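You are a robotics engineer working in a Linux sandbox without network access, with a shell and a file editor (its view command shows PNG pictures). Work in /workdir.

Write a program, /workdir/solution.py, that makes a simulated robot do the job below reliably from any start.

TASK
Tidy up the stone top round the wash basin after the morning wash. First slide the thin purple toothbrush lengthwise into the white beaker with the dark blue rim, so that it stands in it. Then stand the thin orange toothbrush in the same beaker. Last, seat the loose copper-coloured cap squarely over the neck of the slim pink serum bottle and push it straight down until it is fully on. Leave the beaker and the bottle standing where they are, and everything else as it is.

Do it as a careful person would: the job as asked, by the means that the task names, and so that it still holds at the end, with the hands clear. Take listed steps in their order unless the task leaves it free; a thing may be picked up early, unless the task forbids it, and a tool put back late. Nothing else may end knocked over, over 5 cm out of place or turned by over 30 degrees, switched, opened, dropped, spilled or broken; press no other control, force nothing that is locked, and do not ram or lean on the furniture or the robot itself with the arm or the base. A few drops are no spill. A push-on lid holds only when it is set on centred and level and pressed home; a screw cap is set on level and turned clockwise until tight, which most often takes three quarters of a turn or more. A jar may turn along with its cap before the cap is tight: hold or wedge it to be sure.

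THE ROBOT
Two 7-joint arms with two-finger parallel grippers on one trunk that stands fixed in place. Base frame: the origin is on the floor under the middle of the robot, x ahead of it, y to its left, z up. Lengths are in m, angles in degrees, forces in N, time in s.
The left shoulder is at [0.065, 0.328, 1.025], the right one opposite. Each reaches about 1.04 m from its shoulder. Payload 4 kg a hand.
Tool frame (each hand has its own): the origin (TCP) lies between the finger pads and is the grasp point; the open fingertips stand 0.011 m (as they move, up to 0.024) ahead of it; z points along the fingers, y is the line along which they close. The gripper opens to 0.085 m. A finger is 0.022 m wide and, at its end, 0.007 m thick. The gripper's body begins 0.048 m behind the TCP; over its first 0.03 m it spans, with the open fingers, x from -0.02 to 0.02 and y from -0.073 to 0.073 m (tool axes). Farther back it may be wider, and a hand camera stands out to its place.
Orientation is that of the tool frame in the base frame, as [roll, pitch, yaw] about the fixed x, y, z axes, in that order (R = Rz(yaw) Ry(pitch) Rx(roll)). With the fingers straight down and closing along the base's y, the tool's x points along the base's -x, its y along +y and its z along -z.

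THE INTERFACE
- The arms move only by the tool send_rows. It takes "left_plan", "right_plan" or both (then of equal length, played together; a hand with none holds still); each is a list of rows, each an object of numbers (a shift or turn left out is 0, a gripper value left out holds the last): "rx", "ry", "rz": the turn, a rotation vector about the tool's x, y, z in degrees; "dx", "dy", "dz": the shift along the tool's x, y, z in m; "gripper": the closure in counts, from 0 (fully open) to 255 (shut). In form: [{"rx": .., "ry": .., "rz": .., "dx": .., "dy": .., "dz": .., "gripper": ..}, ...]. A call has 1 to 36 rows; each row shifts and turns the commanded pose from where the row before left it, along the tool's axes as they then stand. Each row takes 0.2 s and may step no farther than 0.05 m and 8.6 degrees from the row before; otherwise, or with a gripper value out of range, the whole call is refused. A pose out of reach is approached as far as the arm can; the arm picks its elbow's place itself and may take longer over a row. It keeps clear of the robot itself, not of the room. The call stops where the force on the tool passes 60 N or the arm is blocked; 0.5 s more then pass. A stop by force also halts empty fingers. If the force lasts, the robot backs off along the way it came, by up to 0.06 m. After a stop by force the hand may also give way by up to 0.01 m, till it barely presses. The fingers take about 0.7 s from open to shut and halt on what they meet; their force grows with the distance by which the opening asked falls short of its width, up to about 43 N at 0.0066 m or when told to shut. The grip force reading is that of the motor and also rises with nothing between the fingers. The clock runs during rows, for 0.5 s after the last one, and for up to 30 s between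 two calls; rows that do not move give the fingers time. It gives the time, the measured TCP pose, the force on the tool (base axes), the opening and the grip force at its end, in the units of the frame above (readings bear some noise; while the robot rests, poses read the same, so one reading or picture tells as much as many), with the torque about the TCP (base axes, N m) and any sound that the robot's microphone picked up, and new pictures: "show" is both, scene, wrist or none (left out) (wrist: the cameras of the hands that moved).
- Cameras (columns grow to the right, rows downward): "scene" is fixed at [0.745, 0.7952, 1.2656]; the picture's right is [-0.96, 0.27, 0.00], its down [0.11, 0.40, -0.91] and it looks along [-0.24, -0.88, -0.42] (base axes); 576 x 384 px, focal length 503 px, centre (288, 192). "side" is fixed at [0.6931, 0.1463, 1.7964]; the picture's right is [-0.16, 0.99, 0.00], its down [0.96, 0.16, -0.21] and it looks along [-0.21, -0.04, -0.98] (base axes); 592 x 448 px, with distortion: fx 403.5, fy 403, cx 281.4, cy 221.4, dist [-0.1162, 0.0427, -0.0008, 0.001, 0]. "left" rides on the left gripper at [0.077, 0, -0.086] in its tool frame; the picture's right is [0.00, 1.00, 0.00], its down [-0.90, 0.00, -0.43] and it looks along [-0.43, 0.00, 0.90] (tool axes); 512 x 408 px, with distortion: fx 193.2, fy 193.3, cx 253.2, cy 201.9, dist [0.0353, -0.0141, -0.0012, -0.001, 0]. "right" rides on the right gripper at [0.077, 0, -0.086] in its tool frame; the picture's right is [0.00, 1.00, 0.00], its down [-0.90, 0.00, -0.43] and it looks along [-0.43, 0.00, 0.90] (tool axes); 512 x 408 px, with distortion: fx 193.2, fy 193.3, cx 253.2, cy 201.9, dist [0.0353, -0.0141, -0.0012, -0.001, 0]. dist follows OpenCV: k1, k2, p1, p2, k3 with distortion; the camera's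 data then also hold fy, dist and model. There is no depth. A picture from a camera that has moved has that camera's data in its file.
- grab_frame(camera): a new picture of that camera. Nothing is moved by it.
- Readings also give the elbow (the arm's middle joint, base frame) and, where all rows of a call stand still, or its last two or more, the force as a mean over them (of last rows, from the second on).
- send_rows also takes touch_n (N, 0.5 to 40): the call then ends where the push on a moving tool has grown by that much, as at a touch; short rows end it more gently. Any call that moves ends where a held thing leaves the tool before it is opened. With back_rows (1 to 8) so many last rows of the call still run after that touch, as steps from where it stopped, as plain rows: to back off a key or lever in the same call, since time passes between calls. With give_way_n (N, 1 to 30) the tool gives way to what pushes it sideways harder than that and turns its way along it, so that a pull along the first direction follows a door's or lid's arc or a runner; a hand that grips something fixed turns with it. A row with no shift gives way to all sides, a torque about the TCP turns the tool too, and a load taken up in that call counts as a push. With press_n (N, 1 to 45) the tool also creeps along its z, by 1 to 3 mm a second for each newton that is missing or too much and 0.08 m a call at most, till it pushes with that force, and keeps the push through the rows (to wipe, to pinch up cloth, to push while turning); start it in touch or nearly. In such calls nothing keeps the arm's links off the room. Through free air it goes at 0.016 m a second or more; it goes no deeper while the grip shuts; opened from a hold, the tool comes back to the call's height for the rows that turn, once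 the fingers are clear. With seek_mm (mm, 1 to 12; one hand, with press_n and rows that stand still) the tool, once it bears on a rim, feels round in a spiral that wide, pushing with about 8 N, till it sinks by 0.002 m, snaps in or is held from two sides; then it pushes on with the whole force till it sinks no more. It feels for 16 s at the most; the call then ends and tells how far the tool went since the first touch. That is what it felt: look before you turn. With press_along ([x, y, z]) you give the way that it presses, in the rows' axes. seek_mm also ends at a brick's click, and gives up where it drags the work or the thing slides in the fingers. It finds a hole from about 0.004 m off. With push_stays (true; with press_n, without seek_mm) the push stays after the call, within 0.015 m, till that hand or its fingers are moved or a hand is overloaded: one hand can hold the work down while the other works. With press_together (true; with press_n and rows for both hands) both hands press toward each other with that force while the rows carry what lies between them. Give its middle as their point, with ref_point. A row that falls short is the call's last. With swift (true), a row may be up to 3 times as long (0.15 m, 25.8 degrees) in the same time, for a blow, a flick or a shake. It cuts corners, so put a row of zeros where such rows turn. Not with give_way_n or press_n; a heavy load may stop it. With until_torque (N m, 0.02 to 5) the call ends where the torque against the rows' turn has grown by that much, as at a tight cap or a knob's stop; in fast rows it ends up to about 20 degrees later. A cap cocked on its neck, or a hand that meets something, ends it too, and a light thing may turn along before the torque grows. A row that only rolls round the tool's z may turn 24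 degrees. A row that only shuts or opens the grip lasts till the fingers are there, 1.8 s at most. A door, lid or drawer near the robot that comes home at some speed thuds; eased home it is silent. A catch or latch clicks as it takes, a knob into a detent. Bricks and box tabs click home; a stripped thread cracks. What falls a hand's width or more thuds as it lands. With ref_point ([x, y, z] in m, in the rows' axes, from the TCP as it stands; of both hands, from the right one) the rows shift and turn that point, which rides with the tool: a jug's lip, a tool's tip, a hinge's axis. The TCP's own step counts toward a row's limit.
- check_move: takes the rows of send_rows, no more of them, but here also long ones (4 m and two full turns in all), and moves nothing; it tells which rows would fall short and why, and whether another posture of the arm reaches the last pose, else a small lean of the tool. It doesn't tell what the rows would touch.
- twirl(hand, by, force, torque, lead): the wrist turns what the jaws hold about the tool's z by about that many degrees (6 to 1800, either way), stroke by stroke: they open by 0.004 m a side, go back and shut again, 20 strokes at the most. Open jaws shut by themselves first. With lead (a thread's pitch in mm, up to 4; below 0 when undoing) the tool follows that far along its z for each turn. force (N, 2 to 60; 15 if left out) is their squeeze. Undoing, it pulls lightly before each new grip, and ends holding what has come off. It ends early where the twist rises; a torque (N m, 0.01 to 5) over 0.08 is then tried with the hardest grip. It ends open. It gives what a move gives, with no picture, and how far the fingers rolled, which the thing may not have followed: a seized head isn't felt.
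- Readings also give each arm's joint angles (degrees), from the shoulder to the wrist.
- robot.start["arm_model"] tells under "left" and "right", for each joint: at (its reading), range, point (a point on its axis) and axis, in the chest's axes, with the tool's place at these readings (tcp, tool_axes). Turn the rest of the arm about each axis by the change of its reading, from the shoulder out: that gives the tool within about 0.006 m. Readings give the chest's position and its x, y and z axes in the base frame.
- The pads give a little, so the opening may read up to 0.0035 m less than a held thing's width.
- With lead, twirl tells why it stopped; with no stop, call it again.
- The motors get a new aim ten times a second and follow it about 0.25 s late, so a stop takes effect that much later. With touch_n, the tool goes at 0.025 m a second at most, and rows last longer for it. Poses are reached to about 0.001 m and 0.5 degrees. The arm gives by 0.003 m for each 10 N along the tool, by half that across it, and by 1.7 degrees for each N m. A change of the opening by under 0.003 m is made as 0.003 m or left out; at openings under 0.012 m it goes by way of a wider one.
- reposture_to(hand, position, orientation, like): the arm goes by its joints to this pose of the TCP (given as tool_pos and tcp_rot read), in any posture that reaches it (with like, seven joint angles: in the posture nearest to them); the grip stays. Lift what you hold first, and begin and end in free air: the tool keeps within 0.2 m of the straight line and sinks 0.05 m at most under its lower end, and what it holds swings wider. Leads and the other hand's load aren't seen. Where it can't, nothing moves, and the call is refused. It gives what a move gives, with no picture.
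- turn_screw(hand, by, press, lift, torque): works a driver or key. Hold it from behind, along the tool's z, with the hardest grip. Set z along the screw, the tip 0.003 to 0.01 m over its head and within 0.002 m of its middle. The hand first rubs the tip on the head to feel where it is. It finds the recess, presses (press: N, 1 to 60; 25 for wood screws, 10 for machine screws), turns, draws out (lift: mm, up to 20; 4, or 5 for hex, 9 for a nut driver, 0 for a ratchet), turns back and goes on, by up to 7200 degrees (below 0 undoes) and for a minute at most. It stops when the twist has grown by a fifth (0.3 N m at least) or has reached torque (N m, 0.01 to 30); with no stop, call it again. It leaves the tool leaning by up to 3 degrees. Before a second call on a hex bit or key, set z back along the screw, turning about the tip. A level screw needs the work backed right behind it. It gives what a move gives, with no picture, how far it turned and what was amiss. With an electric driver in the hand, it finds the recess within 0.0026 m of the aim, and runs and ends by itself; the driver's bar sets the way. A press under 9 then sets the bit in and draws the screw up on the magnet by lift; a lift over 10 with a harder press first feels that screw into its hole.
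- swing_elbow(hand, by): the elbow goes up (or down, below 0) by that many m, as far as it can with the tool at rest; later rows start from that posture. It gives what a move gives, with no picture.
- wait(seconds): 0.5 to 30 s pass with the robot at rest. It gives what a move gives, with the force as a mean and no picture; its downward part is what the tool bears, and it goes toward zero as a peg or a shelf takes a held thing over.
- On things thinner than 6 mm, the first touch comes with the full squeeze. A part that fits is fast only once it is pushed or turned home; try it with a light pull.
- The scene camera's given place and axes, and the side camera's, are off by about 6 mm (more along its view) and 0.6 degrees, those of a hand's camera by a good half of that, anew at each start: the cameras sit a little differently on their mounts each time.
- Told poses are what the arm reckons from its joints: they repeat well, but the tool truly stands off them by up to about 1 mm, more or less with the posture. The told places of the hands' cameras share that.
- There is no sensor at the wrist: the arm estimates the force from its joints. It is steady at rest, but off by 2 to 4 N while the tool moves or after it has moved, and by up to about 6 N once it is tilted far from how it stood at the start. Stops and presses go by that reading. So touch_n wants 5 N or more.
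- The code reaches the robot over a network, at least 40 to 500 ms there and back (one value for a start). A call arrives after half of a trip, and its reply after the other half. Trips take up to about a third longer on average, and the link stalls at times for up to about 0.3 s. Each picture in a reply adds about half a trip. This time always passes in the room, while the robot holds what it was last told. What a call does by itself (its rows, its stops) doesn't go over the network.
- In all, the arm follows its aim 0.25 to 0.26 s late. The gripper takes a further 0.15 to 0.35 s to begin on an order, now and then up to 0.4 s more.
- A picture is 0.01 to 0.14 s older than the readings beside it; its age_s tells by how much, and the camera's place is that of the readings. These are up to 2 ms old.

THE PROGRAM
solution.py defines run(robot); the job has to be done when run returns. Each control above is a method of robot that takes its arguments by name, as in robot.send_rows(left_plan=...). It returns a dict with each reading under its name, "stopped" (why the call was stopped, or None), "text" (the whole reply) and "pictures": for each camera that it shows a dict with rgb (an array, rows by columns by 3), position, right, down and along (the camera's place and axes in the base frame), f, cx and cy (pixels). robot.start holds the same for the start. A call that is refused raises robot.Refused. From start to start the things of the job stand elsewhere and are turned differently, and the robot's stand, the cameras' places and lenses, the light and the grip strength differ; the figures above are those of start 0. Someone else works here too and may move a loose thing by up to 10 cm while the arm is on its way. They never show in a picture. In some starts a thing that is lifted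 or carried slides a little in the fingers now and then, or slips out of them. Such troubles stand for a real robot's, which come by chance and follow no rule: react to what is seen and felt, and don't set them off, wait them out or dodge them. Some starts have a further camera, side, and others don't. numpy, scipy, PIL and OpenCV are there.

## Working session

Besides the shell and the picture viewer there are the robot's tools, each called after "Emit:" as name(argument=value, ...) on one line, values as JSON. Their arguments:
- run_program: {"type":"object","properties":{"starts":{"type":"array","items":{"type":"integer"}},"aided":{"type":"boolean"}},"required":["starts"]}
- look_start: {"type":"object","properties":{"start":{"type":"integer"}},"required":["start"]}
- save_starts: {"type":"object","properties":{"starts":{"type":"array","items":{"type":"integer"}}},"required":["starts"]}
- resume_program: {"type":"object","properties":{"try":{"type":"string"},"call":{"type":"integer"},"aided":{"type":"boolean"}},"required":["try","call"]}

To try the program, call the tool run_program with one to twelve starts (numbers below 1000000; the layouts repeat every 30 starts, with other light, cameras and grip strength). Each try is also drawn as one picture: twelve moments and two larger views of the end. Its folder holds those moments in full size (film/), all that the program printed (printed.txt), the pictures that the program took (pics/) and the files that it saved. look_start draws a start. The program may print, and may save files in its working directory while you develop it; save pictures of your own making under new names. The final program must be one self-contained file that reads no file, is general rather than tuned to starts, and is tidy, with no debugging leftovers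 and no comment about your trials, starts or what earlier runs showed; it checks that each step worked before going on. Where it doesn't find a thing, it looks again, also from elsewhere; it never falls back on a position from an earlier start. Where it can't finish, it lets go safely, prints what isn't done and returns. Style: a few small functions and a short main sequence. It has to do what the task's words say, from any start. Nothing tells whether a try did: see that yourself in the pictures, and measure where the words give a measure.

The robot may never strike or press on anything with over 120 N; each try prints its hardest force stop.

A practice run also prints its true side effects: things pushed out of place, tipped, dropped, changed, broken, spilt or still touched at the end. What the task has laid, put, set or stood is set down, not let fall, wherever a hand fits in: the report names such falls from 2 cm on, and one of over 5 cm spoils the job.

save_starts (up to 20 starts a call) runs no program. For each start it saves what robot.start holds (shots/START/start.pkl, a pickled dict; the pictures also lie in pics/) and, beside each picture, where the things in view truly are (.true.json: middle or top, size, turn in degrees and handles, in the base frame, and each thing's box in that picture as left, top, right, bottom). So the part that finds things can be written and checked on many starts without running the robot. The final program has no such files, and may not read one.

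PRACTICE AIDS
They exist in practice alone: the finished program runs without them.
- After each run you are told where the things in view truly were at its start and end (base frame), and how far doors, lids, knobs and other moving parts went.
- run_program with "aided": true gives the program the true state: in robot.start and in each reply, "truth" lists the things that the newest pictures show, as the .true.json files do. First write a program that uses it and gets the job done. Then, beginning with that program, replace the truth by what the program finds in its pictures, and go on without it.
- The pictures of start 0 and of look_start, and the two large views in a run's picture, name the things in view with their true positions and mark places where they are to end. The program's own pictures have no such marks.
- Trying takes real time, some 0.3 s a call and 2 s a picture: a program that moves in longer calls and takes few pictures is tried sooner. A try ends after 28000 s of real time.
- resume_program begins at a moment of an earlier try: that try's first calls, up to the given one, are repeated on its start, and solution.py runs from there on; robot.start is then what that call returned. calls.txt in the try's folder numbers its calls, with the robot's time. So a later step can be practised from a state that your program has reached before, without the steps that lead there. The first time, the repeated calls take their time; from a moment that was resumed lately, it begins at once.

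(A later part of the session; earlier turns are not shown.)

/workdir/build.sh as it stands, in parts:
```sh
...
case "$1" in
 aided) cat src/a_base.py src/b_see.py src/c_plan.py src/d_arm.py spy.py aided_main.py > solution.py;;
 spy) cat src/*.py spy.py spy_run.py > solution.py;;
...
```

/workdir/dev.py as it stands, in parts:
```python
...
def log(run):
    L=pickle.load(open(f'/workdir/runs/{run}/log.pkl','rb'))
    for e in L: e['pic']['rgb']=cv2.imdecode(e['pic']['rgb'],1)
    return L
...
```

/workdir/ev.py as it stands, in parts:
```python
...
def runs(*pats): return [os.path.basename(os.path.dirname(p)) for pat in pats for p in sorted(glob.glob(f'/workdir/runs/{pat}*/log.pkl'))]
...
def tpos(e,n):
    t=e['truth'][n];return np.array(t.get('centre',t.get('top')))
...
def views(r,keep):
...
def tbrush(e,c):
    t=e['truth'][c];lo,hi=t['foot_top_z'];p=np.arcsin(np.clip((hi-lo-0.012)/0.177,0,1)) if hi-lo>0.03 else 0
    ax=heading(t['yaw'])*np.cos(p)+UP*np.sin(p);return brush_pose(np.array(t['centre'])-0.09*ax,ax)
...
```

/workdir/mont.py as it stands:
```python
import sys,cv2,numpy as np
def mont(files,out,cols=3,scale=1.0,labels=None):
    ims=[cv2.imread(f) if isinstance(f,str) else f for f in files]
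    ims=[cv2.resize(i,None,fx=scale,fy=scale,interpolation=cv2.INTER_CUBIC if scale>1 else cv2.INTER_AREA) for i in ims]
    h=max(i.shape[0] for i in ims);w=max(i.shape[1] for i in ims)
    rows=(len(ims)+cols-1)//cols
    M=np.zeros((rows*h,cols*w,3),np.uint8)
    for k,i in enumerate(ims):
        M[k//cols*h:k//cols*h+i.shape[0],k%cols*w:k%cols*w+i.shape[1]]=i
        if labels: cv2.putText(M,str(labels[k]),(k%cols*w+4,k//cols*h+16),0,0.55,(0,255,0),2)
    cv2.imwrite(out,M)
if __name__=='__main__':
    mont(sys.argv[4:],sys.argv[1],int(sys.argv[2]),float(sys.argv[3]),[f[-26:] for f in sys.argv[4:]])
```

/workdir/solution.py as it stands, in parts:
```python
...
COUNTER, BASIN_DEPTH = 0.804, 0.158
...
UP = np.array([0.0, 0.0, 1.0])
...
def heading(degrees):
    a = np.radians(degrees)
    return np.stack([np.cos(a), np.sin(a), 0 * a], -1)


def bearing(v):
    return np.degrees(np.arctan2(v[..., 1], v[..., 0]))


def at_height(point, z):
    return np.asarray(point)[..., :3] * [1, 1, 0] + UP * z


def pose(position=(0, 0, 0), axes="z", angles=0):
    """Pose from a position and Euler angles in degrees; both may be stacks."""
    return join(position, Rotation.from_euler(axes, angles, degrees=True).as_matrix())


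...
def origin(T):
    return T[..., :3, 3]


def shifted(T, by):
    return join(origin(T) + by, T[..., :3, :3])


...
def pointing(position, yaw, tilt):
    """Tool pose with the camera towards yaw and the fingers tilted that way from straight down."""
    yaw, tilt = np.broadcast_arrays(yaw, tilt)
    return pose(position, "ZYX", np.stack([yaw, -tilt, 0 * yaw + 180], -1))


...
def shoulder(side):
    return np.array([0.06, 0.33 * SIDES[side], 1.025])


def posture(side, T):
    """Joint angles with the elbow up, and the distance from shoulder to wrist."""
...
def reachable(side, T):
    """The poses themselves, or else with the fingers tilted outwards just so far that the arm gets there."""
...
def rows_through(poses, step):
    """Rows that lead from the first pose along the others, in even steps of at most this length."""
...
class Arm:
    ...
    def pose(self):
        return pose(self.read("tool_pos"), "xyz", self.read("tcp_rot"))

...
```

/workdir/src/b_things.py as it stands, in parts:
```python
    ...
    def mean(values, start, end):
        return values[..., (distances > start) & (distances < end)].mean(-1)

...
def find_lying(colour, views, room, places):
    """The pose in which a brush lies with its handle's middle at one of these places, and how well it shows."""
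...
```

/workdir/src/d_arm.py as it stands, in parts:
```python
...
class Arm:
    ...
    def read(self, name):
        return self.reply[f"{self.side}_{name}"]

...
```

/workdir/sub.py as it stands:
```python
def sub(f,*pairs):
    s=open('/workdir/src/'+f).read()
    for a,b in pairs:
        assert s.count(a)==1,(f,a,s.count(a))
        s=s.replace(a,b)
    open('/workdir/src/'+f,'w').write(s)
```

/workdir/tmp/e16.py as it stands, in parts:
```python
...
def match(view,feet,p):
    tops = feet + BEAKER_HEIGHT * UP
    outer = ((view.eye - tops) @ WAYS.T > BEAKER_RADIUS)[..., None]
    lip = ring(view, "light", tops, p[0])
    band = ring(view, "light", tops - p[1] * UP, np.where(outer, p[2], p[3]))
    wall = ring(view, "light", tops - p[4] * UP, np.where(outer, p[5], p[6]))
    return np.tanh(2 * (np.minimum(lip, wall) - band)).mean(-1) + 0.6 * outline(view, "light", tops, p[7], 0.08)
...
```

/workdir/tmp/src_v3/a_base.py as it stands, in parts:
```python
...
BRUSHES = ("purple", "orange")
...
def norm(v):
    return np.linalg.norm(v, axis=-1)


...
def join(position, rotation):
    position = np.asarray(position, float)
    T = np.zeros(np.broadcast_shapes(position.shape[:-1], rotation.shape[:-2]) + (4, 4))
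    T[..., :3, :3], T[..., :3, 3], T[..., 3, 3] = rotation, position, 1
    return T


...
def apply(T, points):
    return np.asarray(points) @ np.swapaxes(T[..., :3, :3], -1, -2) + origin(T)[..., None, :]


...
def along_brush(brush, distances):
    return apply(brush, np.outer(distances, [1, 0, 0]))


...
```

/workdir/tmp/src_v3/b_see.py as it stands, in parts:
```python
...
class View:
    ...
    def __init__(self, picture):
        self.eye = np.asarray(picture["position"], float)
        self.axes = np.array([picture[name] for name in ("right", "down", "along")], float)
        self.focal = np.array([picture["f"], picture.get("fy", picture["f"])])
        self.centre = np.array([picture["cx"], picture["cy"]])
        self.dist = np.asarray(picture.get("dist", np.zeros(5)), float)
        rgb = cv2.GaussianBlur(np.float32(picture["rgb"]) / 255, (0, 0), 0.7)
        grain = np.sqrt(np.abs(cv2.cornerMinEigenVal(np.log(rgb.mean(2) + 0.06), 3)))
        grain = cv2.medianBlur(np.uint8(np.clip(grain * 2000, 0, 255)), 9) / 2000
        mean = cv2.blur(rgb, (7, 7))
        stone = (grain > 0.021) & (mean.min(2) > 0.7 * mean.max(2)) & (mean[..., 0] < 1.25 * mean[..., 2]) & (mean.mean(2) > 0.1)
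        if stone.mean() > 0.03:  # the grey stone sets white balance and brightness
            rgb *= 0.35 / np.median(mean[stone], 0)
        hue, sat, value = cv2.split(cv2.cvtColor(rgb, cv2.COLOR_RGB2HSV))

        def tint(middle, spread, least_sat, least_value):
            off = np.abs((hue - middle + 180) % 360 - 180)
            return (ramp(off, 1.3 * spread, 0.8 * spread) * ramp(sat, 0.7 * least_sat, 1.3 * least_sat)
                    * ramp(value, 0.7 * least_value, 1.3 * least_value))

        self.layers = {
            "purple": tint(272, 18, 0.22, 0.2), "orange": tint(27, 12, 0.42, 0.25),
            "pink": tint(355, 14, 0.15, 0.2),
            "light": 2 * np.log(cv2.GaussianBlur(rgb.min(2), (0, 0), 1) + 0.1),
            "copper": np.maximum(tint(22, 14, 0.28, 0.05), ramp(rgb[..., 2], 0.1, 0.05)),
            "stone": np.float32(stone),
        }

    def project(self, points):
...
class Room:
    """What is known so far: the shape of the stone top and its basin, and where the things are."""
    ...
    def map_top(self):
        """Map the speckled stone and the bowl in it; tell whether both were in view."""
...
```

Emit:
run_program(starts=[7,11,20], aided=true)

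```text
start 7: the program ran to its end; ended at 408 s after 159 calls; force stops 0; side effects: purple toothbrush was dropped, not set down; orange toothbrush was dropped, not set down; picture: runs/017_start7/film.png
truly, at the start (base frame, m): toothbrush middle [0.571, -0.052, 0.812], turned -104.0 degrees; white beaker top [0.858, 0.201, 0.808], turned -167.0 degrees; toothbrush middle [0.518, -0.348, 0.812], turned -79.0 degrees; serum bottle middle [0.863, 0.044, 0.871], turned 161.0 degrees; serum cap middle [0.666, 0.2, 0.831], turned -90.0 degrees
truly, at the end (base frame, m): toothbrush middle [0.852, 0.22, 0.885], turned 91.0 degrees; white beaker top [0.857, 0.201, 0.808], turned -167.0 degrees; toothbrush middle [0.866, 0.181, 0.886], turned -83.0 degrees; serum bottle middle [0.863, 0.044, 0.871], turned 162.0 degrees
truly, parts that move: switch box cover turns from 0 (shut) to 120 (open) degrees: -0 at the start, -0 to -0 on the way, -0 at the end; basin tap lever turns from 0 (shut) to 25 (open) degrees: -0 at the start, -0 to -0 on the way, -0 at the end; vanity left door turns from 0 (shut) to 100 (open) degrees: 0 at the start, 0 to 0 on the way, 0 at the end; vanity right door turns from 0 (shut) to 84 (open) degrees: 0 at the start, 0 to 0 on the way, 0 at the end
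Setback: dev drop
Setback: dev drop
Done.

start 11: the program ran to its end; ended at 412 s after 170 calls; force stops 0; side effects: purple toothbrush was dropped, not set down; orange toothbrush was dropped, not set down; picture: runs/017_start11/film.png
truly, at the start (base frame, m): toothbrush middle [0.517, -0.134, 0.812], turned 93.0 degrees; white beaker top [0.704, 0.259, 0.808], turned 3.0 degrees; toothbrush middle [0.591, -0.277, 0.812], turned -100.0 degrees; serum bottle middle [0.768, 0.1, 0.871], turned 66.0 degrees; serum cap middle [0.69, 0.168, 0.831], turned -90.0 degrees; toothbrush beaker middle [0.704, 0.259, 0.857], turned 3.0 degrees
truly, at the end (base frame, m): toothbrush middle [0.706, 0.28, 0.885], turned 81.0 degrees; white beaker top [0.703, 0.259, 0.808], turned 3.0 degrees; toothbrush middle [0.692, 0.28, 0.889], turned 72.0 degrees; serum bottle middle [0.769, 0.102, 0.871], turned 65.0 degrees
truly, parts that move: switch box cover turns from 0 (shut) to 120 (open) degrees: -0 at the start, -0 to -0 on the way, -0 at the end; vanity left door turns from 0 (shut) to 100 (open) degrees: 0 at the start, 0 to 0 on the way, 0 at the end; basin tap lever turns from 0 (shut) to 25 (open) degrees: -0 at the start, -0 to -0 on the way, -0 at the end; vanity right door turns from 0 (shut) to 84 (open) degrees: 0 at the start, 0 to 0 on the way, 0 at the end
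Setback: dev drop
Setback: dev drop
Setback: it slipped out of the fingers
Done.

start 20: the program ran to its end; ended at 743 s after 288 calls; force stops 0; side effects: orange toothbrush is still touched; picture: runs/017_start20/film.png
truly, at the start (base frame, m): toothbrush middle [0.572, -0.045, 0.812], turned 99.0 degrees; white beaker top [0.822, 0.179, 0.808], turned 48.0 degrees; toothbrush middle [0.566, -0.279, 0.812], turned 108.0 degrees; serum bottle middle [0.849, 0.049, 0.871], turned -17.0 degrees; serum cap middle [0.69, 0.161, 0.831], turned -90.0 degrees
truly, at the end (base frame, m): toothbrush middle [0.804, 0.189, 0.885], turned 136.0 degrees; white beaker top [0.822, 0.179, 0.808], turned 48.0 degrees; toothbrush middle [0.918, 0.169, 1.112], turned 146.0 degrees; serum bottle middle [0.849, 0.049, 0.871], turned -17.0 degrees; toothbrush beaker middle [0.822, 0.179, 0.857], turned 48.0 degrees; soap bar middle [1.033, 0.14, 0.824], turned -90.0 degrees; serum cap middle [0.69, 0.161, 0.831], turned -90.0 degrees; soap dish middle [1.033, 0.14, 0.825], turned -90.0 degrees; silicone soap mat middle [1.045, 0.136, 0.806], turned -86.0 degrees; shampoo pump middle [0.919, 0.585, 1.155], slid to -0.0 (shut 0.0, open 0.014); shampoo bottle middle [0.927, 0.583, 1.022], turned -15.0 degrees; basin tap lever middle [0.989, -0.183, 0.9], turned to -0.0 degrees (shut 0.0, open 25.0); cream cleaner bottle middle [1.034, 0.568, 1.055], turned -20.0 degrees; cream cleaner bottle lid middle [1.034, 0.567, 1.196], turned to -0.0 degrees (shut 0.0, open 150.0)
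truly, parts that move: switch box cover turns from 0 (shut) to 120 (open) degrees: -0 at the start, -0 to -0 on the way, -0 at the end; basin tap lever turns from 0 (shut) to 25 (open) degrees: -0 at the start, -0 to -0 on the way, -0 at the end; toothpaste tube lid turns from 0 (shut) to 150 (open) degrees: -0 at the start, -0 to -0 on the way, -0 at the end; vanity left door turns from 0 (shut) to 100 (open) degrees: 0 at the start, 0 to 0 on the way, 0 at the end; shampoo pump slides from 0 (shut) to 14 (open) mm: -0 at the start, -0 to -0 on the way, -0 at the end; cream cleaner bottle lid turns from 0 (shut) to 150 (open) degrees: -0 at the start, -0 to -0 on the way, -0 at the end
Setback: it slipped out of the fingers
Setback: dev drop
Setback: purple: no longer in view
Setback: purple: no longer in view
Setback: purple: no longer in view
Setback: purple: no longer in view
Setback: purple: no longer in view
Setback: purple: no longer in view
Setback: dev drop
Setback: the arm fell short
Setback: the arm fell short
Setback: the arm fell short
Setback: the arm fell short
Not done: orange brush into the beaker, cap onto the bottle, last check, hands clear
```

```bash
cd /workdir; ./rep.sh runs/017*; f=runs/017_start20/trace.txt; n=$(grep -n "purple: no longer" $f | head -1 | cut -d: -f1); sed -n "$((n-12)),$((n))p" $f | cut -c1-190; echo ...; n=$(grep -n "fell short" $f | head -1 | cut -d: -f1); sed -n "$((n-22)),\$p" $f | cut -c1-190
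```

```text
017_start11 pr pr or or cl55 | J3 61 | cost 2.3 | minq bea0.44 bot0.71 cap0.66 pur0.70 ora0.58 | turn -3.5 1.0 | mv 5 4
       #19 47.4 send_ r [0.7045, -0.1596, 0.9603] F[1.4, 0.7, -1.7] op0.04 q[9, 51, -2, 42, -7, 81, 66]  thud
     SETBACK stand_brush dev drop
       #76 185.3 send_ r [0.7198, -0.2038, 0.9597] F[1.5, -0.7, -0.8] op0.04 q[6, 47, -7, 50, 2, 72, 19]  thud
     SETBACK stand_brush dev drop
     SETBACK pick_up it slipped out of the fingers
017_start20 pl pr or or | J3 94 | cost 2.6 | minq bea0.65 bot0.44 cap0.64 pur0.41 ora0.59 | turn -18.5 0.0 8.75 1.0 | mv 2
     SETBACK pick_up it slipped out of the fingers
       #52 123.8 send_ l [0.7952, -0.2303, 0.9603] F[0.4, 0.7, 2.5] op0.04 q[44, 66, 16, 29, 0, 37, -82]  thud
     SETBACK stand_brush dev drop
     SETBACK pick_up purple: no longer in view
     SETBACK pick_up purple: no longer in view
     SETBACK pick_up purple: no longer in view
     SETBACK pick_up purple: no longer in view
     SETBACK pick_up purple: no longer in view
     SETBACK pick_up purple: no longer in view
       #248 640.6 send_ r [0.7239, -0.2869, 0.9603] F[-0.1, 1.1, -0.3] op0.04 q[5, 45, 3, 54, -3, 70, 3]  thud
     SETBACK stand_brush dev drop
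     REFUSED reposture_to it found no way there; nothing moved {'hand': 'right', 'position': [0.8740529154981157, 0.17252883694776636, 1.1340000000000001], 'like': [31.68774559545436, 58.81294282902049, 0.
     SETBACK slide_in the arm fell short
     SETBACK let_go the arm fell short
     SETBACK let_go the arm fell short
     SETBACK let_go the arm fell short
017_start7 pl pr or or cl45 | J3 69 | cost 3.4 | minq bea0.69 bot0.64 cap0.61 pur0.71 ora0.65 | turn 4.25 0.0 1.0 | mv 4 1
     SETBACK stand_brush dev drop
     SETBACK stand_brush dev drop
  #67 162.1 send_ r [0.2902, -0.3135, 1.1304] F[-0.9, 1.5, 0.8] op0.0851 q[5, -11, 1, 101, 0, 90, 0]  
  #68 167.2 send_ l [0.7458, 0.2718, 1.0515] F[0.8, 0.8, 3.0] op0.04 q[9, 36, 12, 60, -12, 60, 14]  
LOCATE beaker 1 True q 0.79 [0.824 0.178 0.804] [ 1.7 -0.6]
STANDING orange False 108.0 [0.804, 0.82]
STANDING purple False 97.0 [0.647, 0.672]
LOCATE purple 5 True q 0.58 [ 0.771 -0.177  0.664] [-3.6 14.3  3.7]
LOCATE orange 5 True q 1.51 [ 0.568 -0.278  0.81 ] [ 1.8  0.8 -2.5]
COST 1.7 right
  #70 174.5 send_ l [0.2829, 0.2707, 1.1287] F[1.3, 2.0, -0.1] op0.04 q[22, -11, 5, 101, 1, 90, -2]  
  #71 176.3 send_ r [0.2904, -0.3134, 1.1303] F[-0.4, 1.4, -1.1] op0.038 q[5, -11, 1, 101, 0, 90, 0]  
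  #72 183.3 send_ r [0.763, -0.1359, 0.7561] F[-0.8, 0.7, -0.5] op0.038 q[10, 67, -13, 47, 13, 55, 75]  
LOCATE purple 1 False q 0.47  
SETBACK pick_up purple: no longer in view
...
  #267 695.2 send_ r [0.7499, -0.1877, 0.7306] F[0.2, 0.0, -0.8] op0.0368 q[21, 65, 17, 57, -11, 48, -25]  
  #268 698.4 send_ r [0.7496, -0.1882, 0.6835] F[0.7, -0.4, 0.9] op0.0368 q[20, 69, 15, 57, -12, 44, -24]  
LOCATE orange 1 True q 0.74 [ 0.774 -0.196  0.681] [-16.    1.7  10.3]
  #270 700.6 send_ r [0.7498, -0.1882, 0.6842] F[1.5, -0.3, 1.0] op0.0099 q[20, 69, 15, 57, -12, 44, -24]  
  #271 702.5 send_ r [0.7495, -0.1878, 0.7536] F[0.0, 3.0, 0.1] op0.0097 q[20, 63, 16, 57, -11, 50, -24]  
PICKED orange right None
  #272 708.2 send_ r [0.7667, 0.0552, 1.0339] F[0.6, 1.1, 0.8] op0.0097 q[27, 48, 1, 44, -6, 52, 8]  
LOCATE beaker 1 True q 0.66 [0.822 0.183 0.804] [0.2 3.6]
STANDING purple (array([ 0.02 , -0.026,  0.009]), array([-0.41,  0.41,  0.82])) 136.0 [0.808, 0.962]
COST 2.0 
  #275 711.8 send_ r [0.7669, 0.0549, 1.1331] F[0.2, 1.9, 0.7] op0.0097 q[27, 48, 2, 27, -5, 67, 7]  
  #276 716.7 repos r [0.8729, 0.1727, 1.1334] F[2.6, 0.0, 0.8] op0.0097 q[31, 56, 0, 52, 1, -13, -1]  
  #277 723.8 send_ r [0.8739, 0.1723, 1.084] F[2.7, 2.7, 0.1] op0.0097 q[38, 63, 39, 50, 47, -36, 90]  
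  #278 725.4 swing r [0.8739, 0.1728, 1.0853] F[2.3, 2.1, 0.7] op0.0097 q[33, 61, 23, 49, 53, -31, 98]  
TURN 8.75 tail-true [6.3 0.1 6. ]
COST 1.8 
  #280 727.5 send_ r [0.8742, 0.1725, 1.1338] F[0.8, 1.0, -0.5] op0.0097 q[33, 58, 24, 45, 64, -29, 86]  
REFUSED reposture_to it found no way there; nothing moved {'hand': 'right', 'position': [0.8740529154981157, 0.17252883694776636, 1.1340000000000001], 'like': [31.68774559545436, 58.81294282
  #282 735.8 send_ r [0.873, 0.173, 1.1058] F[2.5, 1.3, 0.2] op0.0097 q[26, 59, 5, 42, 89, -24, -137]  
  #283 738.1 send_ r [0.8733, 0.1729, 1.101] F[2.0, 0.3, 0.4] op0.0097 q[26, 59, 6, 42, 90, -24, -176]  
TURN 1.0 tail-true [-4.1  7.7  2.2]
  #285 739.6 send_ r [0.8727, 0.1721, 1.1009] F[2.6, 2.5, 0.6] op0.0097 q[26, 59, 5, 43, 89, -24, -174]  
SETBACK slide_in the arm fell short
  #286 740.6 send_ r [0.8719, 0.1727, 1.1035] F[3.3, 2.5, -1.2] op0.0097 q[26, 59, 6, 43, 89, -24, -175]  
SETBACK let_go the arm fell short
  #287 741.8 send_ r [0.8715, 0.1725, 1.1078] F[3.2, 2.1, -0.6] op0.0097 q[26, 59, 6, 42, 90, -24, -176]  
SETBACK let_go the arm fell short
  #288 742.8 send_ r [0.8713, 0.1713, 1.1124] F[2.0, 2.1, 0.8] op0.0097 q[25, 58, 2, 42, 93, -22, -176]  
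SETBACK let_go the arm fell short
```

```bash
cd /workdir; cat > tmp/v1.py <<'E'
exec(open('ev.py').read())
L=dev.log('017_start20')
S=[e for e in L if e['tag'].startswith('look_again:')]
for e in S: print(e['t'],e['tag'],e['truth'][e['tag'].split(':')[1]]['centre'],e['read'][e['cam']+'_tool_pos'])
S=S[4:8]+S[-2:]
mont([e['pic']['rgb'][...,::-1].copy() for e in S],'tmp/a.png',3,0.9,[str(e['t']) for e in S])
E
python3 tmp/v1.py
```

```text
41.4 look_again:purple [0.572, -0.045, 0.812] [0.5664, -0.0005, 0.8988]
46.1 look_again:purple [0.598, 0.024, 0.812] [0.5649, -0.0028, 0.8287]
48.3 look_again:purple [0.598, 0.024, 0.812] [0.5648, -0.0032, 0.8991]
52.4 look_again:purple [0.598, 0.024, 0.812] [0.5901, 0.0685, 0.8982]
57.0 look_again:purple [0.598, 0.024, 0.812] [0.5922, 0.0666, 0.8286]
109.3 look_again:purple [0.591, 0.038, 0.812] [0.5853, 0.081, 0.8971]
114.0 look_again:purple [0.591, 0.038, 0.812] [0.5836, 0.0813, 0.8285]
183.3 look_again:purple [0.775, -0.191, 0.66] [0.763, -0.1359, 0.7561]
239.6 look_again:purple [0.775, -0.191, 0.66] [0.7652, -0.1405, 0.7565]
244.9 look_again:purple [0.775, -0.191, 0.66] [0.7661, -0.1493, 0.6732]
247.1 look_again:purple [0.775, -0.191, 0.66] [0.7656, -0.1497, 0.7415]
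252.6 look_again:purple [0.775, -0.191, 0.66] [0.7652, -0.1417, 0.7549]
257.8 look_again:purple [0.775, -0.191, 0.66] [0.766, -0.151, 0.6732]
260.0 look_again:purple [0.775, -0.191, 0.66] [0.7654, -0.1517, 0.7417]
318.2 look_again:purple [0.775, -0.191, 0.66] [0.7623, -0.1321, 0.7566]
378.1 look_again:purple [0.775, -0.191, 0.66] [0.7639, -0.1392, 0.7536]
438.9 look_again:purple [0.775, -0.191, 0.66] [0.7641, -0.1382, 0.7545]
501.2 look_again:purple [0.775, -0.191, 0.66] [0.7635, -0.1383, 0.7555]
562.1 look_again:purple [0.775, -0.191, 0.66] [0.7653, -0.1408, 0.7532]
567.4 look_again:purple [0.775, -0.191, 0.66] [0.7664, -0.1497, 0.6734]
626.0 look_again:orange [0.566, -0.279, 0.812] [0.554, -0.238, 0.8994]
630.6 look_again:orange [0.566, -0.279, 0.812] [0.5523, -0.2379, 0.8275]
693.1 look_again:orange [0.79, -0.198, 0.671] [0.7401, -0.1805, 0.7653]
698.4 look_again:orange [0.79, -0.198, 0.671] [0.7496, -0.1882, 0.6835]
```

View /workdir/tmp/a.png

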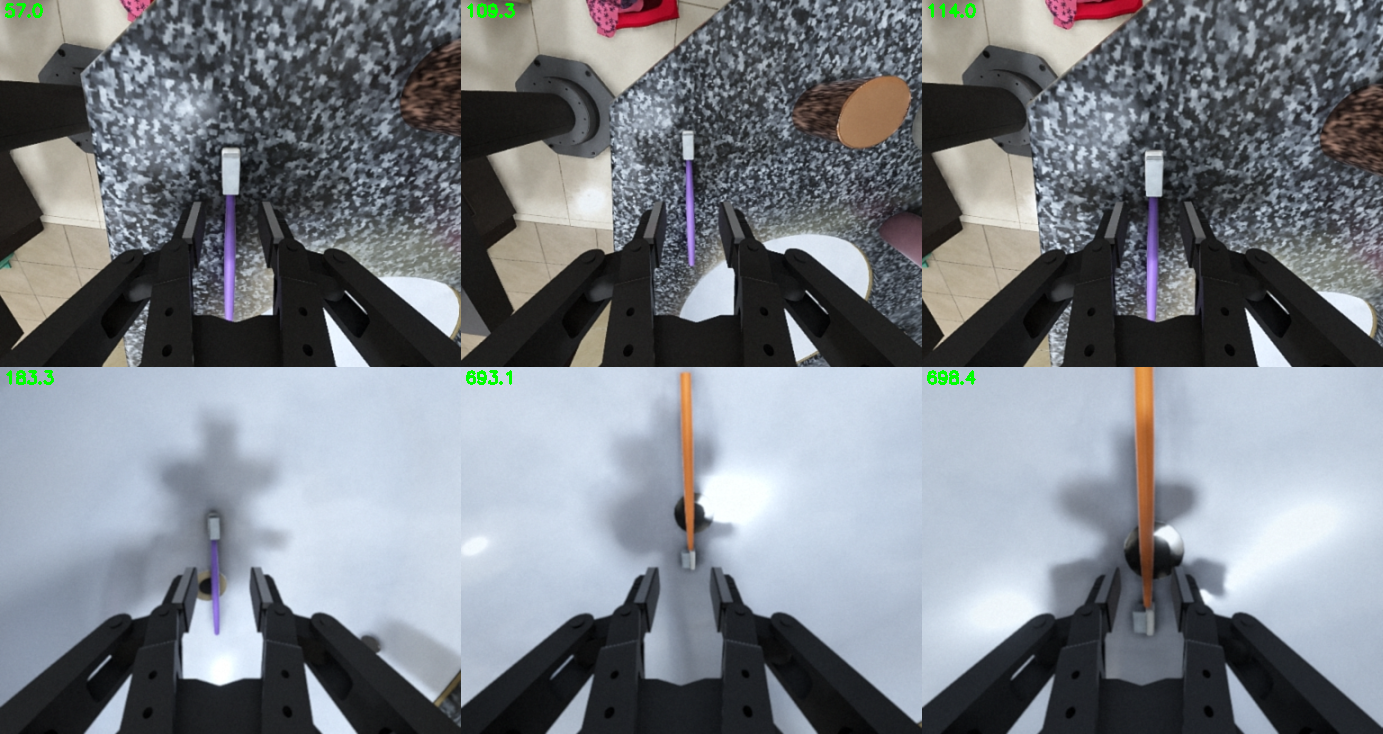

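```bash
cd /workdir; python3 - <<'E'
from sub import sub
sub('b_see.py',('''        stone = (grain > 0.021) & (mean.min(2) > 0.7 * mean.max(2)) & (mean[..., 0] < 1.25 * mean[..., 2]) & (mean.mean(2) > 0.1)
        if stone.mean() > 0.03:  # the grey stone sets white balance and brightness
            rgb *= 0.35 / np.median(mean[stone], 0)
''','''        grey = (mean.min(2) > 0.7 * mean.max(2)) & (mean[..., 0] < 1.25 * mean[..., 2]) & (mean.mean(2) > 0.1)
        stone, white = grey & (grain > 0.021), grey & (mean.mean(2) > 0.4)
        if stone.mean() > 0.03:  # the grey stone, or else the white basin, sets white balance and brightness
            rgb *= 0.35 / np.median(mean[stone], 0)
        elif white.mean() > 0.03:
            rgb *= 0.8 / np.median(mean[white], 0)
'''))
E
cat > tmp/v2.py <<'E'
exec(open('ev.py').read())
for r in runs('016','017'):
    V=views(r,lambda e:e['tag'].startswith(('survey','start','look_again')))
    room=Room({'scene':dev.log(r)[0]['pic']}) if 0 else None
    L=dev.log(r);room=Room({e['cam']:e['pic'] for e in L[:4]});room.views+=[v for e,v in V if e['tag'].startswith('survey')][:3];room.map_top()
    out=[]
    for e,v in V:
        if e['tag'].startswith('look_again'):
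            c=e['tag'].split(':')[1]
            if c in BRUSHES and tpos(e,c)[2]<0.75:
                P=tpos(e,c);f,q=find_lying(c,[v],room,room.cells[norm((room.cells-P)[...,:2])<0.14])
                b=tbrush(e,c);uv=v.project(along_brush(f,np.linspace(.08,.14,8))).astype(int).clip(0,400)
                out.append(f"{c[0]}{q:.2f}{'s' if v.layers['stone'].mean()>0.03 else ''}")
    print(r,' '.join(out[:24]))
E
python3 tmp/v2.py; grep -n "" runs/017_start20/calls.txt | sed -n 276,286p | cut -c1-150
```

```text
016_start2 p1.02 p1.07 p0.71 p1.07 p1.08 p0.73 p1.07 p1.08 p0.64 o1.04 o0.85
016_start24 p1.32s p1.22s o1.08s o0.93s
016_start7 p0.97s p0.80s p0.96s p0.98s p0.84s p1.03s p0.96s p0.86s p1.03s p0.98s p0.84s p0.90s p1.01s p1.01s p0.85s p1.01s p0.97s p0.87s p1.03s p1.02s p0.87s p0.98s p1.00s p0.86s
017_start11 p1.19 p1.11 o1.00 o0.93 o1.13 o0.96
017_start20 p1.14 p1.19 p0.94 p1.21 p1.19 p0.98 p1.16 p1.12 p1.14 p1.16 p1.16 p1.18 p0.94 o1.17 o0.80
017_start7 p0.93s p0.98s p0.92s o0.90s o0.97s o0.91s
276:276 716.7 s reposture_to
277:277 723.8 s send_rows
278:278 725.4 s swing_elbow
279:279 725.6 s grab_frame
280:280 727.5 s send_rows
281:281 735.8 s send_rows
282:282 738.1 s send_rows
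283:283 738.4 s grab_frame
284:284 739.6 s send_rows
285:285 740.6 s send_rows
286:286 741.8 s send_rows
```

```bash
cd /workdir; cat src/[a-d]*.py > solution.py; cat >> solution.py <<'E'

def run(robot):
    side='right'
    print(robot.start['right_joint angles'])
    place=np.array([0.874,0.1725,1.1]);S=shoulder(side)
    for back,share in((0,1),(0,0.9),(0,0.75),(0,0.6),(1,1),(0,0.8),(0,1),(1,.8),(0,.6),(1,.6),(0,.75)):
        p=at_height(S+share*(place-S),COUNTER+0.33)
        there=reachable(side,pointing(p,bearing(place-S),85*back))
        try:
            r=robot.reposture_to(hand=side, position=origin(there).tolist(), like=posture(side, there)[0].tolist(),orientation=Rotation.from_matrix(there[:3, :3]).as_euler("xyz", degrees=True).tolist())
            print(back,share,'ok',np.round(posture(side,there)[0]),r['right_joint angles'],r['t'],r['stopped'])
        except robot.Refused as e: print(back,share,'refused',np.round(posture(side,there)[0]))
E
```

```text
(no output)
```

Emit:
resume_program(try="017_start20", call=280)

```text
start 20: the program ran to its end; ended at 730 s after 11 calls; force stops 0; side effects: orange toothbrush is still touched; picture: runs/018_start20/film.png
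truly, at the start (base frame, m): toothbrush middle [0.572, -0.045, 0.812], turned 99.0 degrees; white beaker top [0.822, 0.179, 0.808], turned 48.0 degrees; toothbrush middle [0.566, -0.279, 0.812], turned 108.0 degrees; serum bottle middle [0.849, 0.049, 0.871], turned -17.0 degrees; serum cap middle [0.69, 0.161, 0.831], turned -90.0 degrees
truly, at the end (base frame, m): toothbrush middle [0.804, 0.189, 0.885], turned 136.0 degrees; white beaker top [0.822, 0.179, 0.808], turned 48.0 degrees; toothbrush middle [0.887, 0.193, 1.095], turned -48.0 degrees; serum bottle middle [0.849, 0.049, 0.871], turned -17.0 degrees; toothbrush beaker middle [0.822, 0.179, 0.857], turned 48.0 degrees; soap bar middle [1.033, 0.14, 0.824], turned -90.0 degrees; serum cap middle [0.69, 0.161, 0.831], turned -90.0 degrees; soap dish middle [1.033, 0.14, 0.825], turned -90.0 degrees; silicone soap mat middle [1.045, 0.136, 0.806], turned -86.0 degrees; shampoo pump middle [0.919, 0.585, 1.155], slid to -0.0 (shut 0.0, open 0.014); cream cleaner bottle lid middle [1.034, 0.567, 1.196], turned to -0.0 degrees (shut 0.0, open 150.0); shampoo bottle middle [0.927, 0.583, 1.022], turned -15.0 degrees; cream cleaner bottle middle [1.034, 0.568, 1.055], turned -20.0 degrees; basin tap lever middle [0.989, -0.183, 0.9], turned to -0.0 degrees (shut 0.0, open 25.0)
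truly, parts that move: switch box cover turns from 0 (shut) to 120 (open) degrees: -0 at the start, -0 to -0 on the way, -0 at the end; vanity left door turns from 0 (shut) to 100 (open) degrees: 0 at the start, 0 to 0 on the way, 0 at the end; basin tap lever turns from 0 (shut) to 25 (open) degrees: -0 at the start, -0 to -0 on the way, -0 at the end; toothpaste tube lid turns from 0 (shut) to 150 (open) degrees: -0 at the start, -0 to -0 on the way, -0 at the end; vanity right door turns from 0 (shut) to 84 (open) degrees: 0 at the start, 0 to 0 on the way, 0 at the end; shampoo pump slides from 0 (shut) to 14 (open) mm: -0 at the start, -0 to -0 on the way, -0 at the end; cream cleaner bottle lid turns from 0 (shut) to 150 (open) degrees: -0 at the start, -0 to -0 on the way, -0 at the end
[33.4, 58.8, 24.4, 45.9, 64.1, -29.6, 86.6]
0 1 refused [32. 59.  0. 28. -0. 27.  0.]
0 0.9 refused [32. 50.  0. 30. -0. 53.  0.]
0 0.75 refused [32. 45.  0. 27. -0. 85.  0.]
0 0.6 refused [ 32.  41.   0.  30.   0. 109.  -0.]
1 1 refused [ 32.  56.   0.  52.  -0. -13.   0.]
0 0.8 refused [32. 46.  0. 29. -0. 74. -0.]
0 1 refused [32. 59.  0. 28. -0. 27.  0.]
1 0.8 refused [ 32.  33.   0. 101.  -0. -39.   0.]
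0 0.6 refused [ 32.  41.   0.  30.   0. 109.  -0.]
1 0.6 refused [ 32.  15.   0. 135.  -0. -55.   0.]
0 0.75 refused [32. 45.  0. 27. -0. 85.  0.]
```

```bash
cd /workdir; cat src/[a-d]*.py > solution.py; cat >> solution.py <<'E'

def run(robot):
    side='right'
    place=np.array([0.874,0.1725,1.1]);S=shoulder(side)
    def P(r): return pose(r['right_tool_pos'],'xyz',r['right_tcp_rot'])
    def go(there,like):
        try:
            r=robot.reposture_to(hand=side, position=origin(there).tolist(), like=list(map(float,like)),orientation=Rotation.from_matrix(there[:3, :3]).as_euler("xyz", degrees=True).tolist())
            print('   ok',r['right_joint angles'],r['t'],r['stopped']);return r
        except robot.Refused as e: print('   refused',str(e)[:80])
    r=robot.start;T0=P(r)
    print(np.round(T0,2))
    go(shifted(T0,0.03*UP),r['right_joint angles'])
    there=reachable(side,pointing(at_height(S+0.8*(place-S),COUNTER+0.33),bearing(place-S),0));like=posture(side,there)[0]
    for name,T in (('up3',shifted(T0,0.03*UP)),('up8',shifted(T0,0.08*UP)),('back',shifted(T0,0.02*UP-0.06*heading(32))),('back2',shifted(T0,0.02*UP-0.14*heading(32))),('spin',shifted(T0,0.02*UP-0.14*heading(32))@pose(angles=40)),('spin',shifted(T0,0.02*UP-0.14*heading(32))@pose(angles=-40))):
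        r=robot.send_rows(right_plan=rows_through([P(r),T],0.025)+[{},{}])
        print(name,r['right_joint angles'])
        if go(there,like): break
E
```

```text
(no output)
```

Emit:
resume_program(try="017_start20", call=280)

```text
start 20: the program ran to its end; ended at 744 s after 13 calls; force stops 0; side effects: orange toothbrush is still touched; picture: runs/019_start20/film.png
truly, at the start (base frame, m): toothbrush middle [0.572, -0.045, 0.812], turned 99.0 degrees; white beaker top [0.822, 0.179, 0.808], turned 48.0 degrees; toothbrush middle [0.566, -0.279, 0.812], turned 108.0 degrees; serum bottle middle [0.849, 0.049, 0.871], turned -17.0 degrees; serum cap middle [0.69, 0.161, 0.831], turned -90.0 degrees
truly, at the end (base frame, m): toothbrush middle [0.804, 0.189, 0.885], turned 136.0 degrees; white beaker top [0.822, 0.179, 0.808], turned 48.0 degrees; toothbrush middle [0.786, 0.103, 1.12], turned 139.0 degrees; serum bottle middle [0.849, 0.049, 0.871], turned -17.0 degrees; toothbrush beaker middle [0.822, 0.179, 0.857], turned 48.0 degrees; serum cap middle [0.69, 0.161, 0.831], turned -90.0 degrees; soap bar middle [1.033, 0.14, 0.824], turned -90.0 degrees; soap dish middle [1.033, 0.14, 0.825], turned -90.0 degrees; basin tap lever middle [0.989, -0.183, 0.9], turned to -0.0 degrees (shut 0.0, open 25.0)
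truly, parts that move: shampoo pump slides from 0 (shut) to 14 (open) mm: -0 at the start, -0 to -0 on the way, -0 at the end; cream cleaner bottle lid turns from 0 (shut) to 150 (open) degrees: -0 at the start, -0 to -0 on the way, -0 at the end; basin tap lever turns from 0 (shut) to 25 (open) degrees: -0 at the start, -0 to -0 on the way, -0 at the end
[[-0.25 -0.67  0.69  0.87]
 [ 0.07  0.7   0.71  0.17]
 [-0.97  0.23 -0.13  1.13]
 [ 0.    0.    0.    1.  ]]
   ok [33.4, 57.7, 25.6, 42.8, 71.1, -29.2, 78.0] 728.9 None
up3 [33.4, 57.1, 27.9, 38.9, 78.0, -29.6, 68.3]
   refused it found no way there; nothing moved
up8 [33.4, 56.7, 29.8, 36.3, 82.1, -30.4, 62.0]
   refused it found no way there; nothing moved
back [35.6, 48.6, 23.9, 64.1, 55.8, -33.7, 100.0]
   refused it found no way there; nothing moved
back2 [39.4, 39.2, 27.4, 84.7, 47.0, -41.5, 112.9]
   refused it found no way there; nothing moved
spin [32.3, 37.7, 14.9, 84.5, 46.7, -36.7, 80.2]
   refused it found no way there; nothing moved
spin [45.6, 41.3, 38.4, 84.9, 46.4, -45.7, 146.6]
   refused it found no way there; nothing moved
```

```bash
cd /workdir; cat > tmp/r1.py <<'E'
import re,glob,numpy as np
from scipy.spatial.transform import Rotation as R
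def fk(side,q):
    s=1 if side=='r' else -1
    q=np.array(q,float)
    a=R.from_euler('ZY',[s*q[0],q[1]],degrees=True);b=a*R.from_euler('ZY',[-s*q[2],q[3]],degrees=True);c=b*R.from_euler('ZYZ',[-s*q[4],q[5],-s*q[6]],degrees=True)
    return c,a.apply([0,0,.4208])+b.apply([0,0,.3144])+c.apply([0,0,.3095])+[0.06,-0.33*s,1.025]
rows=[]
for f in sorted(glob.glob('runs/0*/trace.txt')):
    last={}
    for l in open(f):
        m=re.match(r'  #\d+ [\d.]+ (\w+) (\w) \[(.*?)\].*op([\d.]+) q\[(.*?)\]',l)
        if m:
            q=eval(m[5]);h=m[2];op=float(m[4])
            if m[1]=='repos' and h in last: rows.append((f[5:-10],'ok ',h,last[h][0],q,op))
            last[h]=(q,op,eval(m[3]))
        m=re.match(r"REFUSED reposture_to.*'hand': '(\w).*'like': \[(.*?)\]",l)
        if m and m[1] in last: rows.append((f[5:-10],'REF',m[1],last[m[1]][0],[int(x) for x in eval(m[2])],last[m[1]][1]))
out=[]
for f,k,h,a,b,op in rows:
    A,pa=fk(h,a);B,pb=fk(h,b);ang=np.degrees((A.inv()*B).magnitude())
    P=np.array([fk(h,np.array(a)*(1-t)+np.array(b)*t)[1] for t in np.linspace(0,1,20)])
    up=np.degrees(np.arccos((B*A.inv()).apply([0,0,1])[2]))
    out.append((k,round(ang),round(up),round(min(pa[2],pb[2])-P[:,2].min(),3),op,f,h,a,b))
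for o in sorted(out,key=lambda o:(o[0],-o[1])):
    if o[0]=='REF' or o[1]>95: print(*o)
print(len(out),sum(o[0]=='REF' for o in out))
E
python3 tmp/r1.py | cut -c1-150 | head -70
```

```text
REF 170 148 0.0 0.0097 017_start20 r (33, 58, 24, 45, 64, -29, 86) [31, 58, 0, 28, 0, 27, 0]
REF 63 59 0.003 0.01 013_start24 r (-10, 37, -10, 39, 7, 88, -2) [2, 30, 0, 93, -66, -34, 52]
REF 57 55 0.003 0.0099 013_start16 l (-11, 38, -22, 41, 15, 82, -6) [-13, 35, 0, 83, 68, -29, -57]
REF 40 39 0.0 0.0101 013_start7 r (31, 49, -7, 28, 7, 61, -2) [29, 57, 0, 43, 77, -1, -88]
ok  180 2 0.012 0.0853 009_start1 l (-42, 14, -74, 83, 13, 92, 149) (-2, -10, -1, 99, 0, 90, 1)
ok  180 88 0.002 0.038 011_start18 l (6, 30, 7, 78, -58, 21, -125) (9, 42, 0, 32, 0, 79, 0)
ok  179 2 0.0 0.0851 009_start0 l (113, -23, 71, 85, 22, 101, 140) (1, -10, 1, 99, 0, 90, 0)
ok  179 2 0.0 0.0852 010_start10 l (119, -25, 87, 78, 26, 101, 153) (0, -10, 0, 99, 0, 90, 0)
ok  179 2 0.0 0.0851 011_start16 l (-99, -22, -72, 83, -21, 102, -156) (-1, -10, -1, 99, 0, 90, 0)
ok  179 2 0.011 0.0853 011_start23 l (-37, 22, -66, 75, 20, 94, 155) (-2, -10, -1, 99, 0, 90, 0)
ok  179 2 0.026 0.0851 011_start26 l (-56, 18, -90, 87, 18, 92, 146) (-2, -10, -1, 99, 0, 90, 1)
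ok  178 92 0.0 0.038 011_start18 l (-5, 28, -5, 86, -82, 16, -98) (9, 42, 2, 32, -2, 79, 0)
ok  173 36 0.0 0.0851 010_start7 r (105, -28, 69, 91, 27, 98, 145) (32, -3, 4, 104, 26, 53, -47)
ok  173 1 0.0 0.0851 017_start20 r (109, -33, 66, 91, 30, 101, 139) (8, 16, 2, 70, 0, 93, 0)
ok  172 36 0.0 0.0851 011_start20 r (109, -33, 66, 91, 30, 101, 139) (27, -5, 0, 105, 25, 53, -47)
ok  172 1 0.0 0.0851 016_start7 r (105, -28, 69, 92, 27, 98, 145) (8, 17, 1, 70, 0, 93, 0)
ok  172 2 0.0 0.0851 017_start7 r (105, -28, 69, 92, 27, 98, 145) (9, 16, 2, 70, 0, 93, 0)
ok  171 84 0.009 0.038 011_start16 l (-27, 25, -10, 88, -69, 31, -98) (-3, 35, -1, 43, 1, 80, 0)
ok  171 1 0.0 0.0851 013_start16 l (-99, -22, -72, 83, -21, 102, -156) (10, -11, 0, 100, 0, 91, 0)
ok  171 3 0.009 0.0852 015_start27 r (-25, 16, -63, 79, 15, 92, 144) (7, 17, -2, 69, 0, 93, 0)
ok  169 0 0.009 0.0852 015_start28 l (-42, 19, -64, 78, 17, 93, 160) (10, -11, -1, 100, 0, 91, 0)
ok  168 109 0.009 0.0381 011_start23 r (50, 44, 13, 62, 70, 21, 92) (32, 46, -2, 29, 2, 68, 0)
ok  168 36 0.0 0.0851 013_start7 r (105, -28, 69, 91, 27, 98, 145) (21, -4, 0, 104, 23, 52, -44)
145 4
```

```bash
cd /workdir; cat >> tmp/r1.py <<'E'
print('held')
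for o in sorted(out,key=lambda o:-o[2]):
    if o[4]<0.02 or 0.04<o[4]<0.05: print('H',*o)
E
python3 tmp/r1.py | grep "^H" | cut -c1-150 | awk 'NR<=22 || NR%6==0'
```

```text
H REF 170 148 0.0 0.0097 017_start20 r (33, 58, 24, 45, 64, -29, 86) [31, 58, 0, 28, 0, 27, 0]
H ok  78 74 0.026 0.01 010_start5 l (-39, 15, 7, 74, -2, 75, 2) (-64, 26, 0, 122, 53, -69, -24)
H ok  70 70 0.048 0.0095 016_start2 l (-58, 24, -5, 61, 0, 79, 7) (-46, 24, 0, 117, 0, -47, 0)
H ok  70 70 0.038 0.01 016_start24 r (-2, 39, -7, 36, 6, 89, -9) (-6, 31, 0, 102, 0, -39, 0)
H ok  69 69 0.054 0.01 015_start2 l (-30, 24, 28, 63, -13, 80, 9) (-45, 23, 1, 118, 0, -46, -1)
H ok  69 69 0.044 0.0103 015_start24 r (-6, 38, 2, 37, -2, 89, 1) (-8, 31, 0, 103, 0, -39, 0)
H ok  69 69 0.044 0.01 015_start24 r (-10, 38, -10, 38, 6, 88, -2) (-10, 29, 1, 107, 1, -41, -1)
H ok  69 69 0.047 0.0095 016_start2 l (-55, 24, 0, 61, -2, 79, 9) (-47, 24, 0, 118, 0, -47, 0)
H ok  69 69 0.042 0.0096 016_start24 r (0, 38, 0, 36, 2, 89, -7) (-9, 30, 0, 104, 1, -40, 0)
H ok  64 64 0.033 0.01 015_start27 l (10, 37, -6, 39, 5, 82, -2) (10, 35, 0, 95, 0, -36, 0)
H ok  64 64 0.037 0.01 015_start27 l (7, 39, -17, 38, 12, 83, -4) (9, 34, 0, 97, 0, -36, 0)
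H ok  63 63 0.035 0.01 015_start28 l (4, 38, -14, 40, 10, 81, -3) (7, 36, 0, 94, 0, -35, 0)
H ok  60 60 0.029 0.0099 009_start1 l (2, 42, -6, 30, 4, 92, -1) (2, 29, 0, 95, -5, -20, 1)
H ok  60 60 0.031 0.0099 009_start1 l (-2, 41, -19, 32, 14, 92, -4) (1, 28, 1, 96, 1, -20, -5)
H ok  61 60 0.03 0.0099 011_start25 l (5, 35, -4, 42, 2, 87, 0) (10, 26, 2, 100, -19, -23, 11)
H ok  60 60 0.033 0.0099 011_start25 l (7, 35, 0, 42, 0, 87, 0) (2, 25, -1, 102, 5, -23, -9)
H ok  61 60 0.014 0.0103 013_start24 r (-6, 38, 3, 37, -2, 89, 1) (-2, 28, -1, 96, -44, -26, 34)
H ok  60 60 0.023 0.0095 016_start7 l (16, 43, 0, 31, 2, 80, -6) (7, 41, 0, 82, 0, -29, 0)
H ok  59 59 0.025 0.01 010_start14 l (3, 42, -10, 29, 8, 92, -2) (7, 30, 0, 93, -18, -20, 12)
H ok  60 59 0.021 0.01 011_start24 r (3, 39, 30, 37, -21, 91, 8) (-1, 28, 1, 95, -33, -21, 27)
H REF 63 59 0.003 0.01 013_start24 r (-10, 37, -10, 39, 7, 88, -2) [2, 30, 0, 93, -66, -34, 52]
H ok  59 59 0.03 0.01 015_start3 r (33, 40, -18, 38, 14, 77, -5) (35, 34, -1, 98, 0, -37, 0)
H ok  56 56 0.02 0.0099 013_start16 l (-5, 37, -5, 41, 3, 81, -1) (-1, 31, 1, 90, 6, -18, -2)
H ok  54 54 0.016 0.0099 011_start20 l (6, 44, -16, 28, 12, 87, -4) (6, 36, -1, 82, 27, -15, -27)
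H ok  50 50 0.018 0.0099 011_start21 l (1, 41, 0, 35, 0, 78, 0) (0, 38, -1, 78, 0, -12, -2)
H ok  48 47 0.011 0.01 010_start11 r (40, 47, -7, 25, 6, 75, -1) (47, 44, 0, 70, -10, -14, 20)
H ok  47 43 0.003 0.01 010_start11 r (42, 46, 1, 28, -1, 74, 0) (36, 50, -1, 55, -86, 21, 97)
H ok  34 34 0.001 0.0099 011_start15 r (21, 51, -5, 30, -17, 51, 28) (19, 59, -1, 41, -95, 27, 88)
```

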